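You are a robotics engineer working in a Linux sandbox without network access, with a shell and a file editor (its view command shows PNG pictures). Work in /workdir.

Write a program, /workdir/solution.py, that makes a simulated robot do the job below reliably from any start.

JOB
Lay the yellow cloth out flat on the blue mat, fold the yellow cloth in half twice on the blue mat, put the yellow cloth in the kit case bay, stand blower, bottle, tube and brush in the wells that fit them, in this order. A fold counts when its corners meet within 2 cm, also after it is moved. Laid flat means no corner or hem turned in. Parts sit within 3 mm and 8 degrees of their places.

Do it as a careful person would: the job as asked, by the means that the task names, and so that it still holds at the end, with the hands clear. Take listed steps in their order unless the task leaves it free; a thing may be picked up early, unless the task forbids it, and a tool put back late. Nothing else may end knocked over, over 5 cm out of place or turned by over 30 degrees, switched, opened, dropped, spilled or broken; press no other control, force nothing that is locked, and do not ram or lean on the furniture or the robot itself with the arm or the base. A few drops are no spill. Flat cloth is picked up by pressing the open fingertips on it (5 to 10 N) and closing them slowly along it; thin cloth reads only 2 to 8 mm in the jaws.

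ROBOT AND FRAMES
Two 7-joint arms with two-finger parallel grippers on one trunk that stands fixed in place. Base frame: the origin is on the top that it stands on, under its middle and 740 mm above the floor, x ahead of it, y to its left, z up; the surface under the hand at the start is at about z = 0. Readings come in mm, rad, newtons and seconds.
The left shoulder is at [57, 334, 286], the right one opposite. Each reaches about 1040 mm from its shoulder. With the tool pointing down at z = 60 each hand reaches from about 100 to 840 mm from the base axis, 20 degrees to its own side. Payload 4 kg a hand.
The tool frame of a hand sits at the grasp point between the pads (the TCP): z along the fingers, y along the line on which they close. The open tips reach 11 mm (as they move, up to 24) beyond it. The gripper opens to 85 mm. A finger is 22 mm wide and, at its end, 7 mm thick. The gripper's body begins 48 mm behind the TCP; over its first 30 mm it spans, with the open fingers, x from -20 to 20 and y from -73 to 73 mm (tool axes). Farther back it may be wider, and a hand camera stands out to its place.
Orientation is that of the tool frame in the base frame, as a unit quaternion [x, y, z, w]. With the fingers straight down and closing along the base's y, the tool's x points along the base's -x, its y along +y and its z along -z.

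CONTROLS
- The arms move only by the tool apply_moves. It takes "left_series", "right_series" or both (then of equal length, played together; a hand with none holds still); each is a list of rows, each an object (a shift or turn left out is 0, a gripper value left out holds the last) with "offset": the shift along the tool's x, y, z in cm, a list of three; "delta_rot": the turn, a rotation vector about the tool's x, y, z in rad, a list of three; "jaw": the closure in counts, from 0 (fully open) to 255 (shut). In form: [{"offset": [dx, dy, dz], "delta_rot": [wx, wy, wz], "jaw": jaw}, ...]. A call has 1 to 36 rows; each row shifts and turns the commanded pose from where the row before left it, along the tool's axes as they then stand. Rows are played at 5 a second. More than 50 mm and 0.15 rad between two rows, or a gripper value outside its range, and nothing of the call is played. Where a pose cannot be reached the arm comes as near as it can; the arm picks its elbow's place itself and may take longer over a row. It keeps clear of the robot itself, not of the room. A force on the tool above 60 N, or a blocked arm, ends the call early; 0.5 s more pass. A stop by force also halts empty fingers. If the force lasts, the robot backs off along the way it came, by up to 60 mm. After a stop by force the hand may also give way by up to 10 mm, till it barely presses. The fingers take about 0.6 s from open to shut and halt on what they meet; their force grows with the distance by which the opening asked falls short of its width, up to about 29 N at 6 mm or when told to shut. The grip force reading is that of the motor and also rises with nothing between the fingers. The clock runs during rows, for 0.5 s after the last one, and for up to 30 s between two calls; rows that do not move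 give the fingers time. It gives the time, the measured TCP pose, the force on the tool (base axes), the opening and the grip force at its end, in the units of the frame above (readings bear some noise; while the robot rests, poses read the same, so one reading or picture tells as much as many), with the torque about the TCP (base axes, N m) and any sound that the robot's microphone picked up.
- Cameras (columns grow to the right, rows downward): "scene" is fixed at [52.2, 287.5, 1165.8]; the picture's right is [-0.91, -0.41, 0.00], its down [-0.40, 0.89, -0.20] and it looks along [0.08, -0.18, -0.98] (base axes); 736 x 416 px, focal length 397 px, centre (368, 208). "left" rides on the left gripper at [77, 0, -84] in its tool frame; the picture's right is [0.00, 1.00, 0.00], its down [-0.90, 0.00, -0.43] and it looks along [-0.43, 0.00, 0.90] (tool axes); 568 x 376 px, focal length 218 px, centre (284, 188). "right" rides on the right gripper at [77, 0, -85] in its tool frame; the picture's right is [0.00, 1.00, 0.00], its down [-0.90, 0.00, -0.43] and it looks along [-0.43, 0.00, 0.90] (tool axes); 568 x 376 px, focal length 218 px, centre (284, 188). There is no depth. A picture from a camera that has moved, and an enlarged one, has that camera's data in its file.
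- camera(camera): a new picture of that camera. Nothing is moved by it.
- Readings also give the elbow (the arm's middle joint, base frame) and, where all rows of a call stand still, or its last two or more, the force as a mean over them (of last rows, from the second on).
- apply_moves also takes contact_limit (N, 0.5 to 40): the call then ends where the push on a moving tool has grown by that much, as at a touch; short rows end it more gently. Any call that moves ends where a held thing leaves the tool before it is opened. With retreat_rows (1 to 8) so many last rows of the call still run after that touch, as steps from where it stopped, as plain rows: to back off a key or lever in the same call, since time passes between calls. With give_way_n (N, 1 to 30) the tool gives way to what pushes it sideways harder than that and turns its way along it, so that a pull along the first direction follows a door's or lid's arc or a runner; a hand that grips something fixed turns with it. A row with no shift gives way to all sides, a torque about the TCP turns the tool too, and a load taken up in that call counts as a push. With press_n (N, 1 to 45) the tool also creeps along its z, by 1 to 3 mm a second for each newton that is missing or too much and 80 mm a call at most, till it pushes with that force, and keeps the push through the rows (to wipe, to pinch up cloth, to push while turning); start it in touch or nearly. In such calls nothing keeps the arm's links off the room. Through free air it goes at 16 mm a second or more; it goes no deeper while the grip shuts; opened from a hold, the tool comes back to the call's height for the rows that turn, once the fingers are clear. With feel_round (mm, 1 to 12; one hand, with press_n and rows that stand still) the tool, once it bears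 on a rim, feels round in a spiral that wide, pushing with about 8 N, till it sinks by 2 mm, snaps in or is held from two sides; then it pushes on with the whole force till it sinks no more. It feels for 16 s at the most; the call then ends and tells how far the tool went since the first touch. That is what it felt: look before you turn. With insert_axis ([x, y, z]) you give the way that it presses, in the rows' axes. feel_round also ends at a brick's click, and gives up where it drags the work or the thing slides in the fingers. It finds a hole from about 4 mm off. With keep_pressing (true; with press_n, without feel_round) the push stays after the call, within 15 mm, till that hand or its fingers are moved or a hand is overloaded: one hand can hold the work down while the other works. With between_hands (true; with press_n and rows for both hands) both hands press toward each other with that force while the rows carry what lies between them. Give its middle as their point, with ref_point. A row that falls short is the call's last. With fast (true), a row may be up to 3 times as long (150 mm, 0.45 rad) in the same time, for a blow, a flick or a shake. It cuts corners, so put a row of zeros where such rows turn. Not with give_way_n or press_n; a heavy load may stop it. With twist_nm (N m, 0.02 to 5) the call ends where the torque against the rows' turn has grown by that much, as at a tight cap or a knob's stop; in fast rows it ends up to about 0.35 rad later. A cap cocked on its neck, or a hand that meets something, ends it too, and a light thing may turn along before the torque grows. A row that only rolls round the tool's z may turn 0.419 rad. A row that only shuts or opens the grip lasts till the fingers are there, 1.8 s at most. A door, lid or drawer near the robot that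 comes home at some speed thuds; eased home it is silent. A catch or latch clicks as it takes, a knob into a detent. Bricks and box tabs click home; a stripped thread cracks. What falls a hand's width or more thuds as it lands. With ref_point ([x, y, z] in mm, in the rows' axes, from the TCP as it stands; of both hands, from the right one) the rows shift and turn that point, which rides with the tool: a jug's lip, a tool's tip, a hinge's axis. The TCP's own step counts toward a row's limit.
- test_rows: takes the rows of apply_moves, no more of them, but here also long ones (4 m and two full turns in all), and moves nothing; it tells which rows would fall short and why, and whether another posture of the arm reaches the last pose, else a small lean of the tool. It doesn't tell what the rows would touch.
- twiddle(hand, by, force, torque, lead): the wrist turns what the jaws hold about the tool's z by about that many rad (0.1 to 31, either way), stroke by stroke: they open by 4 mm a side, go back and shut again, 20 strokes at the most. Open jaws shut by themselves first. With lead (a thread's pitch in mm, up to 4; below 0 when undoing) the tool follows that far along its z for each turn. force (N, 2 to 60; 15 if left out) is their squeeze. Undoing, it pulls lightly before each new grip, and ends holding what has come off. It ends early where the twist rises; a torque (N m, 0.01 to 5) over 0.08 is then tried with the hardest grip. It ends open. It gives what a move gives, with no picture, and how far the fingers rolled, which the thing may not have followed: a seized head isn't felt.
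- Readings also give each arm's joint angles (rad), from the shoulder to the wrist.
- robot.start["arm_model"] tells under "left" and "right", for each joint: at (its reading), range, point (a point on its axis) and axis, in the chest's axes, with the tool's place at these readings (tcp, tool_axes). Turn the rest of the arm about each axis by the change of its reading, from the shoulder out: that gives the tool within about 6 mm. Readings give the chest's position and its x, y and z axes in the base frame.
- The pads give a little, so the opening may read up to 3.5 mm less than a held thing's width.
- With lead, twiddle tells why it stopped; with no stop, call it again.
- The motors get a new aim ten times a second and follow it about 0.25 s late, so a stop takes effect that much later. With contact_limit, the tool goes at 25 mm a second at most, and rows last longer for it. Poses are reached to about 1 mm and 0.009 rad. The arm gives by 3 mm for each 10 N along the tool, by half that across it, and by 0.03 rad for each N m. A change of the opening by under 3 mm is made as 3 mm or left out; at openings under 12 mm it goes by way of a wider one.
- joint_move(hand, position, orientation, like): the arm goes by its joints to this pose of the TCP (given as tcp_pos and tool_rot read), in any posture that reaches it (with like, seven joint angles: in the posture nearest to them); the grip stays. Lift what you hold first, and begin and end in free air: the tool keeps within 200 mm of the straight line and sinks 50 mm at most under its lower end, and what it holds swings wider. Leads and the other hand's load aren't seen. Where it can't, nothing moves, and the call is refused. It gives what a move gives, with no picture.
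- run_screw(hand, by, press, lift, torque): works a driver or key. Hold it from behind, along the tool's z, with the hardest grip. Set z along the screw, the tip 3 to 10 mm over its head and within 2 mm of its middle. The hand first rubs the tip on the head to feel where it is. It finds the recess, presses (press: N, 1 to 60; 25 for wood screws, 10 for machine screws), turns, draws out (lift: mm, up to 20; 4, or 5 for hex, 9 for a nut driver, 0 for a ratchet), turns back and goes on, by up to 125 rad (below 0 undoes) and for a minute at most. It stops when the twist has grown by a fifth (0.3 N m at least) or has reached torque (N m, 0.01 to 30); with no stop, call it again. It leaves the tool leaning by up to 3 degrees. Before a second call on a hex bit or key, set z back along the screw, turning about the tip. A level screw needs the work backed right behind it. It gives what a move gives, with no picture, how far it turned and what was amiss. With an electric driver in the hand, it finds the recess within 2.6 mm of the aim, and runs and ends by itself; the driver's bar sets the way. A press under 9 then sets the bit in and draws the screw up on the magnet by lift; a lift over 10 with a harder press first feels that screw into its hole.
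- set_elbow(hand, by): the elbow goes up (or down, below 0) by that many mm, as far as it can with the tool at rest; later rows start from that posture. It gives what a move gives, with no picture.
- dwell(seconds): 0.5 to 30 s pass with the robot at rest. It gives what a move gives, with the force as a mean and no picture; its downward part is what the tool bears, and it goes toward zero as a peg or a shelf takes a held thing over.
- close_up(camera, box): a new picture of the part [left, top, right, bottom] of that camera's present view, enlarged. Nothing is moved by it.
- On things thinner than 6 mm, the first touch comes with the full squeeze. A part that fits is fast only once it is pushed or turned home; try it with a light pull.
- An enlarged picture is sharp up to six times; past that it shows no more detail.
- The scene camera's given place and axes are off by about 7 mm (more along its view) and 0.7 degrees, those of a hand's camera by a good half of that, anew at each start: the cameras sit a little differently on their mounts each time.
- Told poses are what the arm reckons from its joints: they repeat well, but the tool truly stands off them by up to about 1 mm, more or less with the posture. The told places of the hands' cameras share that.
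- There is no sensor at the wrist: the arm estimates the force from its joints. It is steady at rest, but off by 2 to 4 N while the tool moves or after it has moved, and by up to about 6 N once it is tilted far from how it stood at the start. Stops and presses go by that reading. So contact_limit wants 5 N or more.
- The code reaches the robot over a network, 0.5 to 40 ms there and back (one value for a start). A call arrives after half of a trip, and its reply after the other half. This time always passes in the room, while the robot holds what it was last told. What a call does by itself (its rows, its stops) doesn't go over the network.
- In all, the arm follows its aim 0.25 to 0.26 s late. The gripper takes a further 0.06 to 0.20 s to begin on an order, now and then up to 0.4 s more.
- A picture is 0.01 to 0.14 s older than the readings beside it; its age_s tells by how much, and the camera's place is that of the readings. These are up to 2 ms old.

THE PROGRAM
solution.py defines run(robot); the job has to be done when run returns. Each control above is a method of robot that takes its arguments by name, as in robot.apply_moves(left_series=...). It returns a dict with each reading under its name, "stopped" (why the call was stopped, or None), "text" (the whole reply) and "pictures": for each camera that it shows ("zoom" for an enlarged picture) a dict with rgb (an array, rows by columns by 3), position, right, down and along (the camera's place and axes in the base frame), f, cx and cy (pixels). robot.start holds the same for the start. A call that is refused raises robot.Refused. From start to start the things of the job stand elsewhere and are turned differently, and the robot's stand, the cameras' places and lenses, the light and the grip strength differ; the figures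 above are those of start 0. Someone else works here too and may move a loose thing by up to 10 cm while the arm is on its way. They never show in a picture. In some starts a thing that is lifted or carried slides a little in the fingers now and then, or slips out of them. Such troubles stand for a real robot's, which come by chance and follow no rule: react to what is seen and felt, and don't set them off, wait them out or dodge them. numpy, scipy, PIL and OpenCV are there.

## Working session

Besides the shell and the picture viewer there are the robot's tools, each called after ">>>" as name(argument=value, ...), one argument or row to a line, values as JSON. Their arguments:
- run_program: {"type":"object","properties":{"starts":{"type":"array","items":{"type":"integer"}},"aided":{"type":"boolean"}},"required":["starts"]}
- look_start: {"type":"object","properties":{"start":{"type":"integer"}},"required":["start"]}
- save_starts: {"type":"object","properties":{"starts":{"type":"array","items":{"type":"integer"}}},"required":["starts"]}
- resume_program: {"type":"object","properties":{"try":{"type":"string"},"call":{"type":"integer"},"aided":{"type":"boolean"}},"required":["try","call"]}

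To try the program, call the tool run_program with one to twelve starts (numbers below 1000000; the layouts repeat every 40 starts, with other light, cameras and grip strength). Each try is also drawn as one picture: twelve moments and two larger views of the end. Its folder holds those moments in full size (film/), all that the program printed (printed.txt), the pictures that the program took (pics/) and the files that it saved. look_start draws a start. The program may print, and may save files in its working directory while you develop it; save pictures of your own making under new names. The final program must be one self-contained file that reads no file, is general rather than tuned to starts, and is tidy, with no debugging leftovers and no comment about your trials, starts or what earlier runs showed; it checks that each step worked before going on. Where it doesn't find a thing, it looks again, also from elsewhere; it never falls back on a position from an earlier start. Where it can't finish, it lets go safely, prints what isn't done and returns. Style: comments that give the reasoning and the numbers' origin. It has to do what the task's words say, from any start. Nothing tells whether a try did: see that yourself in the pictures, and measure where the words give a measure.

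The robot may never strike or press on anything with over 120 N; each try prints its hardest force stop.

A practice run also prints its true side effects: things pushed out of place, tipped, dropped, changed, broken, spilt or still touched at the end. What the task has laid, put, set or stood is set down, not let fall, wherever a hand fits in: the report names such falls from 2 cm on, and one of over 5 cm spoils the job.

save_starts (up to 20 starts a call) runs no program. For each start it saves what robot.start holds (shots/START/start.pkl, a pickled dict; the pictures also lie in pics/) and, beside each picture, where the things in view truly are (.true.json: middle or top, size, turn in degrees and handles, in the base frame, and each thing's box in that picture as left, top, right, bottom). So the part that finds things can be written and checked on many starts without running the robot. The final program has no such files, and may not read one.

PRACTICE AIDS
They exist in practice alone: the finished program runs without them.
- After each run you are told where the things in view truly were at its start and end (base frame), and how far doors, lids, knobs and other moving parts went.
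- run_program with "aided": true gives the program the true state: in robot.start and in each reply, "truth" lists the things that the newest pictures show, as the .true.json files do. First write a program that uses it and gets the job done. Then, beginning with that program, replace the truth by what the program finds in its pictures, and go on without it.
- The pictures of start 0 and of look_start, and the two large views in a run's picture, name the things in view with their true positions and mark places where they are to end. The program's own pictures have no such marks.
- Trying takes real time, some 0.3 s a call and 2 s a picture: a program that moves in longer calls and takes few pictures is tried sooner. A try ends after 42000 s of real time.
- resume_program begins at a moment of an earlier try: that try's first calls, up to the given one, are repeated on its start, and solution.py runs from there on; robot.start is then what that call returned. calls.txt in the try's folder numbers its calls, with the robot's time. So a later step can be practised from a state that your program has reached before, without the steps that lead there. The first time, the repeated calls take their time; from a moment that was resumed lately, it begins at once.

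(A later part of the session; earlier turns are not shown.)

```bash
cd /workdir; cat dev/lib2.py dev/e18.py dev/e16.py dev/e17.py dev/e13.py
```

```text
ROWS=[]
def side_shot(s,point,across,half=45):
    v=s.eyes.look('left',box_round(point,half,0,40))
    u,z=np.meshgrid(np.arange(-half,half,.4),np.arange(32,-10,-.4))
    pts=at_height(point,0)+u[...,None]*at_height(across,0)+z[...,None]*UP
    im=np.dstack([v.sample(v.picture['rgb'][...,k],pts) for k in range(3)]);im=(255*(im/255)**.75).astype(np.uint8).copy()
    cv2.putText(im,'%.1f F%.0f'%(s.arms.width('right'),s.arms.force('right')[2]),(2,12),0,.4,(255,0,0),1)
    ROWS[-1].append(im);n=max(map(len,ROWS))
    cv2.imwrite('side.png',np.vstack([np.hstack(r+[r[0]*0]*(n-len(r))) for r in ROWS if r])[...,::-1])
def watch_pose(x,y): return tilted([max(x,340),y+66,70],270,-50)
def at_opening(pose,w,opening,slide,depth):
    return pose.moved(at_height(-np.asarray(slide)*w/opening,-depth)+(tip_reach(0)-tip_reach(w))*pose.axes[:,2])
def staged(s,pose,opening,depth,rim,across,stages,slide=(0,0),rows=2,undo=True,**kw):
    a=s.arms;ROWS.append([]);P=lambda w:{'right':at_opening(pose,w,opening,slide,depth)}
    s.travel({'right':P(opening)['right'].raised(60),'left':watch_pose(*rim)},opening)
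    a.go(Step(shifted(P(opening),z=13),speed=120),Step(P(opening),speed=30),Step(rows=2))
    last=opening
    for w in stages:
        if kw: a.go(Step(jaws={'right':w},rows=rows),Step(rows=1),**kw)
        else: a.go(*(Step(P(x),{'right':x}) for x in np.linspace(last,w,rows+1)[1:]),Step(rows=1))
        last=w;side_shot(s,rim,across)
    a.go(Step({'right':pose.raised(10)},speed=30),Step(rows=2));side_shot(s,rim,across);log('staged',opening,depth,kw,a.width('right'),SPY.spreadof())
    if undo: a.go(Step(P(0),speed=30),*(Step(P(x),{'right':x}) for x in np.linspace(0,opening+2,7)[1:]),Step(rows=1),Step(shifted(P(opening),z=50),speed=80))
def once(s,pose,opening,depth,rim,across,step,rest,slide=(0,0),shots=(),lift=10):
    a=s.arms;P=lambda w:{'right':at_opening(pose,w,opening,slide,depth)}
    s.travel({'right':P(opening)['right'].raised(60),'left':watch_pose(*rim)},opening)
    a.go(Step(shifted(P(opening),z=13),speed=120),Step(P(opening),speed=30),Step(rows=1))
    steps=[]
    for x in np.linspace(opening,0,int(round(opening/step))+1)[1:]:
        steps+=[Step(P(x),{'right':x})]+[Step(rows=1)]*rest
        if any(abs(x-k)<step/2 for k in shots): a.go(*steps);steps=[];side_shot(s,rim,across)
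    a.go(*steps,Step(rows=2));side_shot(s,rim,across)
    a.move(Step({'right':pose.raised(lift)},speed=30),Step(rows=2));side_shot(s,rim,across);log('once',opening,depth,step,rest,a.width('right'),SPY.spreadof())
    a.move(Step({'right':pose.raised(2)},speed=30),Step(jaws={'right':20},rows=2),Step({'right':pose.raised(60)}))
def top_shot(s,hand,point,inward,half=45):
    v=s.eyes.look(hand,box_round(point,half,0,5))
    u,w=np.meshgrid(np.arange(-half,half,.4),np.arange(30,-12,-.4))
    pts=at_height(point+u[...,None]*-left_of(inward)+w[...,None]*inward,1)
    im=np.dstack([v.sample(v.picture['rgb'][...,k],pts) for k in range(3)]).astype(np.uint8).copy();im[75,::6]=(255,0,0)
    ROWS[-1].append(im);return v
@guarded
def run(r):
    s=site_for(r);c=Cloth(s);o=c.look();e=o.side(90);a=s.arms;log(SPY.cloth())
    ROWS.append([]);n=e.inward
    rim=e.middle+o.rim(e.middle,n)*n;yaw=bearing(-n)
    P=lambda d,t,z=0:unwound('right',tips_at(at_height(rim+d*n,0),yaw,t)).raised(z+tip_reach(36)-tip_reach(0))
    s.travel({'right':P(20,0,70),'left':watch_pose(*rim)},36)
    top_shot(s,'right',rim,n);side_shot(s,rim,e.along)
    a.go(Step({'right':P(22,0,12)},speed=100),Step({'right':P(22,0,.6)},speed=30),Step(rows=1),Step({'right':P(33,0,.6)},speed=15),Step(rows=1))
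    side_shot(s,rim,e.along)
    a.settle(Step({'right':P(33,0,15)},speed=30),Step({'right':P(14,15,70)}))
    v=top_shot(s,'right',rim,n);side_shot(s,rim,e.along);SPY.peek();log(SPY.cloth())
    sh=o.shift_in(v,rim+8*n);rim=rim+sh;ROWS.append([])
    staged(s,unwound('right',tips_at(at_height(rim+13.5*n,0),yaw,15)),36,.8,rim,e.along,[27,18,12,0],undo=False);ROWS.pop(1)
    a.go(Step({'right':a.aim['right'].raised(20)},speed=30),Step(rows=2));SPY.peek();log(SPY.cloth())
ROUNDS=6
STOP=lambda c:len(SPY.stages)>1 and SPY.stages[-2]>=1 and SPY.stages[-1]==0
@guarded
def run(r):
    s=site_for(r);c=Cloth(s);p=Parts(s)
    c.finish()
    p.locate()
    for n in WELLS: p.stand(n)
@guarded
def run(r):
    s=site_for(r);c=Cloth(s);p=Parts(s)
    o=c.look();p.clear_mat(o);log('CLEARED')
    spots=grid(o.line.min(axis=0),o.line.max(axis=0)+20,20.0).reshape(-1,2);m=at_height(spots[o.covers(spots)],20)
    old=s.others;s.others=lambda but:old(but)+[(m,np.full(len(m),20.))]
    p.locate()
    for n in WELLS: p.stand(n)
ROUNDS=9;FOLD_PINCH=26;SWEEP=20
STOP=lambda c:len(SPY.stages)>1 and SPY.stages[-2]>=1 and SPY.stages[-1]==0
_so=Cloth.stage_of
def lenient(c,o):
    st=_so(c,o);a=o.area/CLOTH**2
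    if st==HEAP and c.stage==FLAT and .42<a<.6: log('FORCED');return STRIP
    if st==HEAP and c.stage==STRIP and .2<a<.33: log('FORCED');return PACKET
    return st
Cloth.stage_of=lenient
@guarded
def run(r):
    global FOLD_PINCH,SWEEP
    v=int(abs(r.start['pictures']['scene']['position'].sum())*1000)
    FOLD_PINCH=(26,20,15)[v%3];SWEEP=(20,20+FOLD_PINCH+22)[v//3%2];log('VARIANT',FOLD_PINCH,SWEEP)
    s=site_for(r);c=Cloth(s);p=Parts(s)
    p.clear_mat(c.look())
    log('CLEARED')
    try: c.finish()
    except (Done,Trouble): 
        if c.stage==HEAP and max(SPY.stages)<1: raise
    if c.stage!=STOWED: raise Done()
    p.locate()
    for n in WELLS: p.stand(n)
```

```bash
cd /workdir; cat dev/spy.py dev/survey.py
```

```text
import time,pickle,os,traceback,builtins
NAMES={'blower':'air blower','bottle':'lens fluid bottle','tube':'swab tube','brush':'lens brush'}
ROUNDS=12;STOP=None;DEBUG=True
class Done(Exception): pass
class Spy:
    """dev wrapper: logs notable replies and keeps the truth"""
    def __init__(s,robot):
        global SPY;SPY=s
        s._r=robot;s.Refused=robot.Refused;s.start=dict(robot.start);s.truth={};s.clock=0;s.n=0;s.stages=[];s.troubles=[];s.k=0;s.pics=0
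        s.resumed=s.start.get('clock',1)>0
        if s.resumed:
            s.start.update(s.dwell(seconds=.5))
            s.start['pictures']={c:s.camera(camera=c)['pictures'][c] for c in('scene','left','right')}
        s.note(s.start)
    def note(s,r):
        for t in r.get('truth') or []: s.truth[t['name']]=t
        s.clock=r.get('clock',s.clock)
    def __getattr__(s,k):
        f=getattr(s._r,k)
        def g(**kw):
            s.n+=1
            r=f(**kw);s.note(r)
            if k in('apply_moves','dwell','joint_move','set_elbow'):
                extra=[l[:170] for l in r['text'].split('\n') if not l.startswith(('left_','right_','chest','clock','left joints','right joints')) and 'changed by as much' not in l and 'so far' not in l]
                if extra: log('   !',extra)
            if k=='test_rows' and ('every row is in reach' not in r['text'] or 'fall short' in r['text']): log('   test:',r['text'][:260].replace('\n',' '))
            return r
        return g
    def peek(s):
        if s.truth: s.camera(camera='scene')
    def cloth(s):
        t=s.truth.get('yellow cloth')
        return '' if t is None else f"{np.array(t['own_corners']).astype(int).tolist()} top {t['top_z']:.0f} open {t['lies_open']}".replace(', ',',')
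    def spreadof(s):
        if 'yellow cloth' not in s.truth: return ''
        D=cdist(s.corners(),s.corners());pair=min(max(D[0,1],D[2,3]),max(D[0,3],D[1,2]))
        return f'MISS1 {pair:.0f}'*int(pair<80)+f' MISS2 {D.max():.0f}'*int(D.max()<140)
    def corners(s): return np.array(s.truth['yellow cloth']['own_corners'])
    def check_stop(s,c):
        if STOP and STOP(c): raise Done()
def log(*a):
    with open('log.txt','a') as f: builtins.print(f'#{SPY.n} {SPY.clock:.0f}s',*a,file=f)
def print(*a): log('PRINT',*a);SPY.troubles.append(' '.join(map(str,a)))
def R0(x,d=0): return str(np.round(np.array(x,float),d).tolist() if d else np.round(np.array(x,float)).astype(int).tolist()).replace(' ','')
def miss(t):
    u=SPY.truth.get(NAMES[t.name])
    return '' if u is None else 'err'+R0(t.point(t.height/2)-u['centre'],1)+(f"tilt{u['tilt']}" if u['tilt'] else '')
def true_hold(hold,pose): return miss(hold.thing(pose))
def true_well(name,well):
    u=SPY.truth.get('kit case')
    return '' if u is None else R0(well-Case(np.array(u['centre'][:2]),u['yaw']-90).well(name),1)
def dump_hold(views,hold,pose):
    ims=[]
    for v in views:
        im=v.picture['rgb'].copy()
        for p in v.project(hold.thing(pose).rims.reshape(-1,3)): cv2.circle(im,tuple(int(x) for x in np.clip(p,-9999,9999)),0,(255,255,0),1)
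        ims.append(cv2.resize(im,(426,282)))
    cv2.imwrite(f'hold{SPY.n:03d}.jpg',np.hstack(ims)[...,::-1])
def dump(o,c,scale=1.2):
    half=max(np.ptp(o.line,axis=0).max()/2+25,130);scale=240/half;mid=(o.line.min(0)+o.line.max(0))/2
    pts=grid(mid-half,mid+half,1/scale)[::-1,::-1];v=o.views[0];name=f'o{SPY.k:02d}';SPY.k+=1
    im=np.ascontiguousarray(np.dstack([v.sample(v.picture['rgb'][...,k],at_height(pts,o.z)) for k in range(3)]).astype(np.uint8))
    px=lambda p:tuple(int(round(v)) for v in((pts[0,0]-p[:2])*scale)[::-1])
    for p in o.line[::4]: cv2.circle(im,px(p),0,(255,255,255),1)
    for e,f in o.hems: cv2.line(im,px(e.start-5*e.inward),px(e.end-5*e.inward),(0,255,0),1)
    if 'yellow cloth' in SPY.truth:
        for q in SPY.corners(): cv2.circle(im,px(q),3,(255,0,255),1)
    cv2.putText(im,f'{o.area/9e4:.2f} #{SPY.n}',(3,44),0,.6,(255,255,255),1)
    cv2.imwrite(name+'.png',im[...,::-1]);log('look',name)
    pickle.dump([(v.camera,dict(v.picture),SITE.eyes.mounts[v.camera]) for v in o.views]+[SPY.truth.get('yellow cloth')],open(name+'.pkl','wb'))
def key_of(r): return '/workdir/dev/state/%.3f.pkl'%r.start['pictures']['scene']['position'].sum()
def keep(s):
    pickle.dump((s.eyes.mounts,(s.case.centre,s.case.turn),s.far,s.right),open(key_of(s.robot),'wb'))
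def site_for(r):
    global SITE
    SITE=s=Site(r)
    if r.resumed: s.eyes.mounts,c,s.far,s.right=pickle.load(open(key_of(r),'rb'));s.case=Case(*c)
    else: s.survey();keep(s)
    return s
NS=[0]
def dump_scan(grip,views):
    pickle.dump((grip,[(y,v.camera,dict(v.picture),SITE.eyes.mounts[v.camera]) for y,v in views.items()],SPY.truth.get('yellow cloth')),open(f'scan{NS[0]}.pkl','wb'));NS[0]+=1
def guarded(f):
    def run(robot):
        r=Spy(robot)
        try: f(r);end='ok'
        except Done: end='stop'
        except Exception as e: log(traceback.format_exc());end=repr(e)[:150]
        builtins.print(end,f'{r.clock:.0f}s stages',''.join(map(str,r.stages)),'troubles',len(r.troubles))
    return run
# ---------------------------------------------------------------- the survey


CRUISE = 190.0  # TCP height at which fingers and camera pass over the tallest thing, the blower (116)
# The mast's foot and the arms' bases, as stacks of balls.
POSTS = (np.array([(x, y, z) for x, y in ((0, 0), (60, 330), (60, -330)) for z in range(0, 200, 30)], float),
         np.repeat([68.0, 55.0, 55.0], 7))


class Site:
    """The robot with what it has learnt of the table: the case, the mat's edges and the cameras' corrections."""

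    def __init__(self, robot):
        self.robot = robot
        self.arms = Arms(robot)
        self.eyes = Eyes(robot, self.arms)
        self.case, self.far, self.right = None, None, None
        self.things, self.stood = {}, []  # by name; the names of those that stand in their wells

    def others(self, but):
        return [POSTS] + [thing.balls for name, thing in self.things.items() if name != but]

    def clearance(self, balls, but=None):
        """The least gap between these balls and the case's walls, the robot's posts and the things."""
        middles, radii = balls
        local = self.case.local(middles)
        outside = np.linalg.norm(np.maximum(np.abs(local) - CASE_HALF, 0), axis=1)
        inside = np.maximum(np.min(BAY_HALF - np.abs(local - BAY_MIDDLE), axis=1), 0)
        walls = np.hypot(outside + inside, np.maximum(middles[:, 2] - CASE_TOP, 0))
        return min(np.min(walls - radii), *(gap_between(balls, other) for other in self.others(but)))

    def over_case(self):
        """A pose from which the left camera has all wells in sight, ahead of its fingers."""
        return tilted([370, self.case.centre[1] + 125, 390], 90, 25)

    def follow_case(self, view):
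        """Checks in a whole view that the case is where it was, and finds it anew if it isn't."""
        empty = [name for name in WELLS if name not in self.stood] or list(WELLS)[-1:]
        wells = measure_wells(view, self.case, empty)
        if len(wells) < min(len(empty), 2):
            case, match = match_case(view, self.case.turn + np.arange(-32, 33, 2))
            log('case anew', R0(case.centre), case.turn, round(match, 2))
            if match > 0.45 and np.abs(case.outline() - self.case.outline()).max() > 6:
                self.move_case(fit_case(case, measure_wells(view, case, empty)))

    def move_case(self, case):
        self.case = case
        self.things.update({name: standing(name, case.well(name), CASE_FLOOR) for name in self.stood})

    def lookout(self, y, reaches):
        """Poses from which the cameras look down on the mat from either side of y. Each sees 420 mm
        toward the other and 60 the other way, where its fingers begin. From x = 380 on, the
        upper arms lean forward, away from where the first joint winds."""
        return {hand: tilted([x, y + 195 * SIDE[hand], 380], 70 * SIDE[hand], 25) for hand, x in zip(HANDS, reaches)}

    def way_to(self, goal, opening=JAW_MAX):
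        """A way through the air to these poses on which the empty hands keep apart; None if there is none."""
        now = self.arms.aim
        goal = {**now, **goal}
        high = {hand: now[hand].raised(max(CRUISE - now[hand].pos[2], 0)) for hand in HANDS}
        over = {hand: goal[hand].raised(max(CRUISE - goal[hand].pos[2], 0)) for hand in HANDS}

        def apart(poses):
            between = (poses["left"].pos - poses["right"].pos) * [1, 1, 0]
            shift = unit(between) * max(380 - np.linalg.norm(between), 0) / 2
            return {hand: poses[hand].moved(SIDE[hand] * shift) for hand in HANDS}

        # At the ends of this line, high over the table, each hand can turn any way.
        free = {hand: Pose([420, 230 * SIDE[hand], 330], high[hand].yaw) for hand in HANDS}
        detours = [[], [apart(over)], [apart(high)], [apart(high), apart(over)]]
        detours += [[apart(high), {**apart(high), hand: apart(over)[hand]}, apart(over)] for hand in HANDS]
        detours += [[free, {hand: replace(free[hand], yaw=over[hand].yaw) for hand in HANDS}]]
        widest = max(opening, *self.arms.jaw.values())
        least = min(4, hands_gap(high, widest) - 2, hands_gap(over, widest) - 2)
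        for detour in detours:
            way = [high, *detour, over, goal]
            passed = [poses for first, last in zip(way, way[1:-1]) for poses in along_way(first, last)]
            if all(hands_gap(poses, widest) > least for poses in passed) and self.arms.can_follow(way):
                return way
        return None

    def unwind(self, limit):
        """Moves close by a shoulder wind that arm's first joint toward its stop. While it is unwound
        the hand may sink by 50 mm, so it is first lifted."""
        wound = [hand for hand in HANDS if self.arms.winding(hand) > limit]
        low = {hand: pose.raised(CRUISE + 50 - pose.pos[2]) for hand, pose in self.arms.aim.items() if pose.pos[2] < CRUISE + 45}
        if wound and low:
            self.arms.move(Step(low), Step(rows=1))
        for hand in wound:
            self.arms.unwind(hand)

    def travel(self, goal, opening=JAW_MAX):
        for limit in (50, 12):
            self.unwind(limit)
            way = self.way_to(goal, opening)
            if way:
                self.arms.settle(Step(way[0]), *(Step(poses, dict.fromkeys(HANDS, opening)) for poses in way[1:]))
                return
        raise Trouble("no clear way was found for the hands")

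    def withdraw(self):
        """Opens the jaws a little wider than they stand, and lifts the hands straight off the table."""
        self.arms.move(Step(jaws={hand: min(self.arms.width(hand) + 20, JAW_MAX) for hand in HANDS}, rows=4))
        self.arms.move(Step({hand: pose.raised(max(CRUISE - pose.pos[2], 0)) for hand, pose in self.arms.aim.items()}, speed=100))

    def find_case(self):
        for x, y in ((420, 60), (380, 160), (460, -40)):
            self.travel({hand: tilted([x, y + 140 * SIDE[hand], 330], 30 * SIDE[hand], 25) for hand in HANDS})
            views = [self.eyes.look(camera) for camera in self.eyes.mounts]
            case, match = max((match_case(view) for view in views), key=lambda result: result[1])
            if match > 0.6:
                return case, views
        raise Trouble("the kit case wasn't found")

    def survey(self):
        """Sees the wells and the mat's edges with each hand turned several ways, which shows up the
        errors of its camera's mount: they turn with the hand, and the table doesn't."""
        case, views = self.find_case()
        strip = case.place(STRIP_MIDDLE)

        def over(dx, dy, z, yaw, tilt):
            return tilted(at_height(strip + [dx, dy], z), yaw, tilt)

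        views += [self.eyes.look(camera, case.strip_box()) for camera in self.eyes.mounts]
        aside = tilted([430, strip[1] + 200, 400], 90, 25)
        for left, right, near in ((over(60, 60, 230, 75, 25), over(100, -520, 300, -100, 25), "left"),
                                  (over(50, 40, 300, 170, 12), over(100, -480, 300, -175, 15), "left"),
                                  (aside, over(20, -100, 190, -85, 30), "right"),
                                  (aside, over(70, -100, 190, -25, 10), "right")):
            self.unwind(50)
            self.arms.settle(Step({"left": left, "right": right}))
            views += [self.eyes.look(near, case.strip_box()), self.eyes.look(near)]
            if near == "left":
                views.append(self.eyes.look("right"))
        self.case, self.far, self.right = calibrate(self.eyes, views, case)
```

```bash
cd /workdir; cat dev/parts.py
```

```text
# ---------------------------------------------------------------- handling the four things

# The TCP's height on a thing. The pads lie on its widest part, and at 30 degrees of tilt
# the fingertips end just above the case when it stands in its well.
GRIP_HEIGHT = {"blower": 54.0, "bottle": 52.0, "tube": 52.0, "brush": 55.0}
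GRIP_WIDTH = {"blower": 49.0, "bottle": 30.0, "tube": 22.0, "brush": 16.0}
PLAY = 20.0       # by which the jaws open wider than a thing
SQUEEZE = 7.0     # by which they are told to shut narrower: this gives their full force
LOW = 5.0         # a carried thing's foot over the mat
LEVELS = (LOW, CASE_TOP + 11, 92.0, 128.0)  # the others clear the case, the three low things and the blower
BY_CASE = ("dark", "pale")
HOVER = 75.0      # above a grip, for a last look
PARKED = 140.0    # the band along the mat's right edge that the cloth never sweeps
WELL_YAW = -60.0  # the right hand then leans past the things that already stand in the row


@dataclass(frozen=True)
class Hold:
    """How a thing sits between the pads. They centre it and leave it three freedoms: the hand's
    tilt at which it is upright, the TCP's height on it, and how far its axis misses the TCP."""
    hand: str
    name: str
    tilt: float
    height: float
    miss: float

    def thing(self, pose):
        across, axis = (pose.axes @ np.insert(heading(angle), 1, 0) for angle in (self.tilt, self.tilt - 90))
        return Thing(self.name, pose.pos - self.height * axis + self.miss * across, axis)

    def standing_at(self, foot, yaw):
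        pose = tilted(np.zeros(3), yaw, self.tilt)
        return pose.moved(foot - self.thing(pose).foot)


def grip_on(thing, hand, yaw, tilt):
    """The pose that takes a thing, standing or lying, with this yaw and tilt, and the hold that it gives."""
    pose = unwound(hand, tilted(thing.point(GRIP_HEIGHT[thing.name] if thing.upright else 42), yaw, tilt))
    tips = (pose.pos[2] - tip_reach(GRIP_WIDTH[thing.name]) * np.cos(np.radians(tilt))
            - HALF_FINGER * abs(np.sin(np.radians(tilt))))
    pose = pose.raised(max(1.5 - tips, 0))
    axis, foot = thing.axis @ pose.axes, (thing.foot - pose.pos) @ pose.axes
    upright = bearing(axis[[0, 2]]) + 90
    return pose, Hold(hand, thing.name, upright, -foot @ axis, foot[[0, 2]] @ heading(upright))


class Parts:
    """Moves the blower, the bottle, the tube and the brush."""

    def __init__(self, site):
        self.site, self.arms = site, site.arms
        self.cloth = None  # balls over the cloth while it lies on the mat
        self.hold, self.width, self.likeness = None, None, None  # with the opening and the agreement as gripped

    def locate(self):
        """Finds the things that aren't in their wells, from further places if need be."""
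        site, views = self.site, []
        low, high = np.array([10.0, site.right]), np.array([site.far, site.case.centre[1] + 150])
        for y, reaches in ((230, (440, 380)), (270, (380, 470)), (450, (380, 380)), (600, (380, 440))):
            site.travel(site.lookout(site.right + y, reaches))
            views += [site.eyes.look(hand) for hand in HANDS]
            found = {}
            for name in (name for name in WELLS if name not in site.stood):
                thing, score = find_thing(views, name, low, high)
                if thing is not None:
                    spot = thing.point(40)[:2]
                    close = [site.eyes.look(view.camera, thing.box(35)) for view in views[-2:] if view.shows(thing.point(40))]
                    thing, score = find_thing(close, name, spot - 60, spot + 60)
                found[name] = (thing, score)
            log('locate', {n: (t and R0(t.foot), t and bool(t.upright), round(s, 2), t and miss(t)) for n, (t, s) in found.items()})
            site.things.update({name: thing for name, (thing, score) in found.items() if score > 0.45})
            missing = [name for name, (_, score) in found.items() if score <= 0.45]
            if not missing:
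                return
        raise Trouble(f"the {missing[0]} wasn't found")

    def gap(self, hand, pose, opening, name):
        """The room round the hand; its fingertips may come close to the mat."""
        middles, radii = hand_balls(pose, opening)
        return min(self.site.clearance((middles, radii), but=name), np.min((middles[:, 2] - radii)[radii > 6]) + 5)

    def grips(self, name, hands, toward, tilts):
        """The grips that keep clear of everything else, those first that have most room and turn least."""
        thing, grips = self.site.things[name], []
        if thing.upright:  # under 30 degrees the blower's nozzle would meet the gripper's body
            angles = itertools.product(range(0, 360, 15), [tilt for tilt in tilts if tilt >= 30 or name != "blower"])
        else:  # a quarter turn about the closing line is to stand it up
            angles = [(bearing(thing.axis) + 180 * (tilt < 0), tilt) for tilt in (45, 52, -22, -32, -45)]
        for (yaw, tilt), hand in itertools.product(angles, hands):
            pose, hold = grip_on(thing, hand, yaw, tilt)
            way = [pose.raised(z) for z in (0, 25, 50, HOVER)]
            if in_reach(hand, way[0]) and in_reach(hand, way[-1]):
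                room = min(self.gap(hand, step, GRIP_WIDTH[name] + PLAY, name) for step in way)
                if room > 3:
                    cost = abs(pose.yaw - toward) / 25 + abs(tilt) / 5 + 8 * (hand == "left") - min(room, 22)
                    grips.append((cost, pose, hold))
        return [grip[1:] for grip in sorted(grips, key=lambda grip: grip[0])]

    def room(self, thing):
        """The room round a thing in this place."""
        room = self.site.clearance(thing.balls, but=thing.name)
        return room if self.cloth is None else min(room, gap_between(thing.balls, self.cloth) + 9)

    def carrying_way(self, hold, start, foot, yaw):
        """Poses that take the held thing from the pose start to stand with its foot at this point. It is
        carried as low as it can be, by a detour if need be, so that a slip does least harm."""
        end, first_tilt = hold.standing_at(foot, yaw), start.lean @ heading(start.yaw)
        least_room = min(9, self.room(hold.thing(start)) - 2)

        def carried(station, level):
            pose = tilted(at_height(station, 0), *station[2:])
            return pose.raised(level - hold.thing(pose).rims[..., 2].min())

        def free(pose):
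            return (in_reach(hold.hand, pose) and self.room(hold.thing(pose)) > least_room
                    and self.gap(hold.hand, pose, GRIP_WIDTH[hold.name], hold.name) > 3)

        def levels_along(stations, below):
            levels = []
            for station in stations:
                levels.append(next((level for level in LEVELS if level < below and free(carried(station, level))), None))
                if levels[-1] is None:
                    return None
            return ndimage.maximum_filter1d(levels, 3)

        first, last, best, height = start.pos[:2], end.pos[:2], None, np.inf
        vias = [first + share * (last - first) + aside * left_of(unit(last - first))
                for aside in (0, 50, -50, 100, -100, 160, -160) for share in (0.5, 0.2, 0.8)]
        vias = [via for via in vias if 40 < via[0] < self.site.far - 20 and via[1] > self.site.right + 20]
        # A lying thing is turned upright where it lies or, for want of room there, where it arrives.
        tilts = [hold.tilt] if hold.thing(start).upright else [hold.tilt, first_tilt]
        for via, tilt in itertools.product(vias, tilts) if free(end) else ():
            turns = np.array([(*first, start.yaw, first_tilt), (*first, start.yaw, tilt), (*via, (start.yaw + yaw) / 2, tilt),
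                              (*last, yaw, tilt), (*last, yaw, hold.tilt)])
            stations = [station for old, new in zip(turns, turns[1:])  # 22 mm or 10 degrees apart
                        for station in np.linspace(old, new, int(np.ceil(np.max(np.abs(new - old) / (22, 22, 10, 10)))), endpoint=False)]
            levels = levels_along([*stations, turns[-1]], height)
            if levels is not None:
                best, height = [*map(carried, [*stations, turns[-1]], levels), end], levels.max()
                if height <= max(foot[2], LOW):
                    break
        return best

    @staticmethod
    def stand_by(hand, point):
        """A pose in which the idle hand is out of the way of the other one at this point. For the wells,
        the left upper arm has to lean away from the right wrist."""
        if hand == "left" and point[1] > 150:
            return tilted([190, 650, 390], 150, 15)
        return tilted([430, np.clip(point[1] + 330 * SIDE[hand], -520, 500), 390], 90 * SIDE[hand], 25)

    def pick(self, name, pose, hold):
        """Takes a last look from above the grip, since the thing may have been moved, and grips it."""
        site, hand, thing = self.site, hold.hand, self.site.things[name]
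        site.travel({hand: pose.raised(HOVER), OTHER[hand]: self.stand_by(OTHER[hand], thing.foot)}, GRIP_WIDTH[name] + PLAY)
        views = [site.eyes.look(hand, thing.box(20))]
        if thing.upright:
            seen, score = refine(views, lambda x: standing(name, x), thing.foot[:2], [3.0, 3.0])
        else:
            seen, score = refine(views, lambda x: lying(name, x[:2], x[2]),
                                 [*thing.point(40)[:2], bearing(thing.axis)], [3.0, 3.0, 6.0])
        shift = seen.point(hold.height) - thing.point(hold.height)
        log('pick', name, hand, round(pose.yaw), round(hold.tilt), R0(shift, 1), round(score, 2), miss(seen))
        if score < 0.45 or np.linalg.norm(shift) > 10:
            raise Trouble(f"the {name} is no longer where it was")
        pose = pose.moved(shift)
        self.arms.go(Step({hand: pose.raised(15)}, speed=90), Step({hand: pose}, speed=45), Step(rows=1))
        self.arms.go(Step(jaws={hand: GRIP_WIDTH[name] - SQUEEZE}, rows=4), Step(rows=2))
        log('grip', self.arms.width(hand), self.arms.readings[hand + '_finger_force'])
        self.hold, self.width = hold, self.arms.width(hand)
        self.check_grip()
        self.likeness = agreement(self.view_of_hold(), hold.thing(self.arms.pose(hand)), BY_CASE)

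    def check_grip(self):
        """Empty jaws reach the opening asked, and they close in on a thing that is slipping out."""
        hold, width = self.hold, self.arms.width(self.hold.hand)
        if not -SQUEEZE + 1 < width - GRIP_WIDTH[hold.name] < 6 or width < self.width - 2.5:
            self.hold = None
            raise Trouble(f"the {hold.name} isn't in the hand")

    def carry(self, foot, yaw):
        hand = self.hold.hand
        way = self.carrying_way(self.hold, self.arms.aim[hand], foot, yaw)
        if way is None:
            raise Trouble(f"no clear way was found for the {self.hold.name}")
        if SIDE[hand] * (foot[1] - way[0].pos[1]) < 0:  # the idle hand makes room first
            self.arms.go(Step({OTHER[hand]: self.stand_by(OTHER[hand], foot)}))
        self.arms.settle(Step({hand: way[0]}, speed=50), *(Step({hand: pose}, speed=80) for pose in way[1:]))
        self.check_grip()

    def view_of_hold(self):
        hand = self.hold.hand
        return self.site.eyes.look(hand, self.hold.thing(self.arms.pose(hand)).box(10))

    def look_at_hold(self):
        """Measures the hold anew if the hand's camera no longer sees the thing as it was gripped.
        Returns by how far its foot has shifted sideways."""
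        hold, pose, view = self.hold, self.arms.pose(self.hold.hand), self.view_of_hold()
        likeness = agreement(view, hold.thing(pose), BY_CASE)
        log('hold', round(self.likeness, 2), round(likeness, 2), 'true', true_hold(hold, pose))
        if DEBUG: dump_hold([view], hold, pose)
        if likeness > self.likeness - 0.1:
            return 0.0

        def fitted(turn):
            return refine([view], lambda x: Hold(hold.hand, hold.name, *x).thing(pose), [hold.tilt + turn, hold.height, hold.miss],
                          [4.0, 2.0, 2.0], result=lambda x: Hold(hold.hand, hold.name, *x), around_too=BY_CASE)

        new, score = max(map(fitted, (0, 14, -14, 30, -30)), key=lambda result: result[1])
        log('HOLD CHANGED', R0([new.tilt - hold.tilt, new.height - hold.height, new.miss - hold.miss], 1), round(score, 2), true_hold(new, pose))
        if score < 0.5 * self.likeness:
            self.hold = None
            raise Trouble(f"the {hold.name} has slid out of the grip")
        if score > max(likeness + 0.08, self.likeness - 0.08):
            self.hold, self.likeness = new, score
        return np.linalg.norm((self.hold.thing(pose).foot - hold.thing(pose).foot)[:2])

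    def release(self):
        hold, pose = self.hold, self.arms.aim[self.hold.hand]
        self.hold = None
        self.arms.settle(Step(jaws={hold.hand: GRIP_WIDTH[hold.name] + 14}, rows=4), Step(rows=1),
                         Step({hold.hand: pose.raised(25)}, speed=60), Step({hold.hand: pose.raised(HOVER)}, speed=120))

    def lower(self, foot, speed):
        """Lowers the held thing's foot to this point. Returns whether it met something on the way."""
        hand = self.hold.hand
        goal = self.hold.standing_at(foot, self.arms.aim[hand].yaw)
        cause = self.arms.move(Step({hand: goal}, speed=speed), contact_limit=6)
        self.check_grip()
        return cause is not None

    def seen_standing(self, hand, name, foot):
        """Looks down on the thing that was just let go. Returns whether it stands there."""
        view = self.site.eyes.look(hand, standing(name, foot, foot[2]).box(20))
        thing, score = refine([view], lambda x: standing(name, x, foot[2]), foot[:2], [2.0, 2.0],
                              around_too=BY_CASE if foot[2] else ("dark",))
        self.site.things[name] = thing
        log('stands', name, R0(thing.foot - foot, 1), round(score, 2), miss(thing))
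        return score > 0.45 and np.linalg.norm(thing.foot - foot) < 5

    def set_down(self, spot, yaw):
        """Stands the held thing on the mat."""
        hand, name = self.hold.hand, self.hold.name
        self.carry(at_height(spot, LOW), yaw)
        if self.look_at_hold():
            self.arms.go(*(Step({hand: self.hold.standing_at(at_height(spot, z), yaw)}, speed=40) for z in (15, 8)))
        self.lower(at_height(spot, -1.5), 15)
        self.release()
        if not self.seen_standing(hand, name, at_height(spot, 0)):
            raise Trouble(f"the {name} doesn't stand where it was set down")

    def parking(self, hold, start):
        """A free spot that this hold reaches, and the yaw there. While the cloth needs the mat, that is in the band
        along its right edge, though any spot will do for standing up what has fallen. Later it is in the open."""
        site, options = self.site, []
        best, width = (95 if self.cloth else 240), (112 if self.cloth and hold.thing(start).upright else 400)
        for spot in grid((160, site.right + 47), (site.far - 44, site.right + width), 16.0).reshape(-1, 2):
            room = self.room(standing(hold.name, spot))
            if room > 25:  # next to the right shoulder it would be hard to take again
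                cost = (np.linalg.norm(spot - start.pos[:2]) / 10 + abs(spot[1] - site.right - best) / 3 - min(room, 45)
                        + max(290 - spot[0], 0) / 2)
                options += [(cost + abs(turn) / 8, spot, start.yaw + turn) for turn in range(-180, 181, 30)]

        def fits(spot, yaw):
            pose = hold.standing_at(at_height(spot, 0), yaw)
            return (in_reach(hold.hand, pose) and in_reach(hold.hand, pose.raised(HOVER))
                    and min(self.gap(hold.hand, pose.raised(z), GRIP_WIDTH[hold.name] + PLAY, hold.name) for z in (0, 40)) > 10)

        places = (option[1:] for option in sorted(options, key=lambda option: option[0]) if fits(*option[1:]))
        return next(((spot, yaw) for spot, yaw in itertools.islice(places, 4)
                     if self.carrying_way(hold, start, at_height(spot, LOW), yaw)), None)

    def can_go(self, pose, hold):
        return self.site.way_to({hold.hand: pose, OTHER[hold.hand]: self.stand_by(OTHER[hold.hand], pose.pos)}) is not None

    def park(self, name):
        for pose, hold in self.grips(name, HANDS, -90, (15, 30, 40))[:16]:
            place = self.parking(hold, pose)
            if place and self.can_go(pose, hold):
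                self.pick(name, pose, hold)
                self.set_down(*place)
                return
        raise Trouble(f"no way was found to move the {name}")

    def recover(self):
        """After a step that failed: sets down what is still held, aside or else on the spot, and frees the hands."""
        def aside():
            place = self.parking(self.hold, self.arms.aim[self.hold.hand])
            if place:
                self.set_down(*place)

        def on_the_spot():
            self.lower(at_height(self.hold.thing(self.arms.aim[self.hold.hand]).foot, -2), 25)
            self.release()

        for way in (self.check_grip, aside, on_the_spot):
            try:
                if self.hold is not None:
                    way()
            except Trouble as trouble:
                print("While letting go:", trouble)
        self.hold = None
        self.site.withdraw()

    def clear_mat(self, outline):
        """Stands the things that the cloth would sweep over aside: first the blower, which needs most room."""
        spots = grid(outline.line.min(axis=0), outline.line.max(axis=0) + 20, 20.0).reshape(-1, 2)
        middles = at_height(spots[outline.covers(spots)], 25)
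        self.cloth = (middles, np.full(len(middles), 30.0))  # a heap is up to 55 high
        self.locate()
        troubles = 0
        while troubles < 6:
            in_the_way = [thing for thing in self.site.things.values() if not thing.upright
                          or thing.foot[1] + thing.radius > self.site.right + PARKED]
            if not in_the_way:
                self.cloth = None
                return
            in_the_way.sort(key=lambda thing: (thing.name != "blower", thing.foot[1]))
            try:
                self.park(in_the_way[troubles % len(in_the_way)].name)
            except Trouble as trouble:
                print("Trying again:", trouble)
                troubles += 1
                self.recover()
                self.locate()
        raise Trouble("the mat couldn't be cleared for the cloth")

    def before_well(self, hold):
        """A point over the bay from which the hand's camera sees the well beside the held thing, and the yaw
        at which the hand has most room from there down into the well. None if it has no reach or room."""
        case, options = self.site.case, []
        well = case.well(hold.name)
        for yaw, way in itertools.product(WELL_YAW + np.arange(-28, 29, 7), (0, -20, -40)):
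            point = at_height(well + 60 * heading(case.turn + way), LEVELS[1])
            feet = [point, (point + at_height(well, point[2])) / 2] + [at_height(well, z) for z in (point[2], 20, CASE_FLOOR)]
            poses = [hold.standing_at(foot, yaw) for foot in feet]
            if in_reach(hold.hand, poses[0]) and in_reach(hold.hand, poses[-1]):
                room = min(gap_between(hand_balls(pose, GRIP_WIDTH[hold.name] + 14), balls)
                           for pose in poses for balls in self.site.others(hold.name))
                if room > 4:
                    options.append((abs(yaw - WELL_YAW) / 7 - way / 20 - min(room, 12), point, yaw))
        return min(options, key=lambda option: option[0])[1:] if options else None

    def well_grip(self, name):
        """A grip with which the right hand can take a standing thing to its well; None if there is none."""
        for tilt in (30, 36) if name == "blower" else (14, 20, 26, 31):
            place = self.before_well(Hold("right", name, tilt, GRIP_HEIGHT[name], 0))
            for pose, hold in self.grips(name, ["right"], WELL_YAW, [tilt])[:2] if place else ():
                way = self.carrying_way(hold, pose, *place)
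                down = [hold.standing_at(at_height(self.site.case.well(name), z), place[1]) for z in (LEVELS[1], CASE_FLOOR)]
                start = {"left": self.stand_by("left", place[0]), "right": pose.raised(CRUISE)}
                if way and self.can_go(pose, hold) and self.arms.can_follow([start, *({"right": step} for step in way[::5] + down)]):
                    return pose, hold
        return None

    def insert(self):
        """Carries the held thing to its well, measures both, and lowers it to the well's floor."""
        site, hand, name = self.site, self.hold.hand, self.hold.name
        for _ in range(3):
            place = self.before_well(self.hold)
            if place is None:
                raise Trouble(f"the {name}'s well is out of reach")
            self.carry(*place)
            guess = site.case.well(name)
            well = measure_well(site.eyes.look(hand, box_round(guess, WELLS[name][1] + 14, CASE_TOP, CASE_TOP)), guess, WELLS[name][1])
            if well is not None:
                break
            site.follow_case(site.eyes.look("left"))
        else:
            raise Trouble(f"the {name}'s well wasn't found")
        site.move_case(fit_case(site.case, {name: well}))
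        log('well', name, R0(well - guess, 1), 'true', true_well(name, well))
        if self.look_at_hold() > 3:
            raise Trouble(f"the {name} has turned in the grip")
        self.arms.go(*(Step({hand: self.hold.standing_at(at_height(well, z), place[1])}, speed=60) for z in (LEVELS[1], CASE_TOP + 6)))
        if DEBUG: SPY.peek(); log('above', miss(standing(name, well, CASE_TOP + 5)))
        if self.lower(at_height(well, CASE_TOP - 8), 12):
            down = -UP @ self.arms.aim[hand].axes
            self.arms.move(Step({hand: self.arms.aim[hand]}, rows=5), press_n=8, feel_round=5, insert_axis=down.tolist())
            self.check_grip()
        foot = self.hold.thing(self.arms.pose(hand)).foot
        log('entered', R0(foot - at_height(well, 0), 1), R0(self.arms.force(hand)))
        if foot[2] > CASE_TOP - 4:
            self.arms.go(Step({hand: self.arms.aim[hand].raised(20)}, speed=60))
            raise Trouble(f"the {name} didn't go into its well")
        self.lower(at_height(foot, CASE_FLOOR - 1.5), 20)
        log('seated', R0(self.hold.thing(self.arms.pose(hand)).foot - at_height(well, 0), 1), R0(self.arms.force(hand)))
        self.release()
        if not self.seen_standing(hand, name, at_height(well, CASE_FLOOR)):
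            raise Trouble(f"the {name} doesn't stand in its well")
        site.stood.append(name)

    def stand(self, name):
        """Stands a thing in its well. One that has fallen, or that the right hand can't take, is first parked."""
        for _ in range(6):
            try:
                grip = self.well_grip(name) if self.site.things[name].upright else None
                if grip is None:
                    self.park(name)
                    continue
                self.pick(name, *grip)
                self.insert()
                return
            except Trouble as trouble:
                print("Trying again:", trouble)
                self.recover()
                self.locate()
        raise Trouble(f"the {name} couldn't be stood in its well")
```

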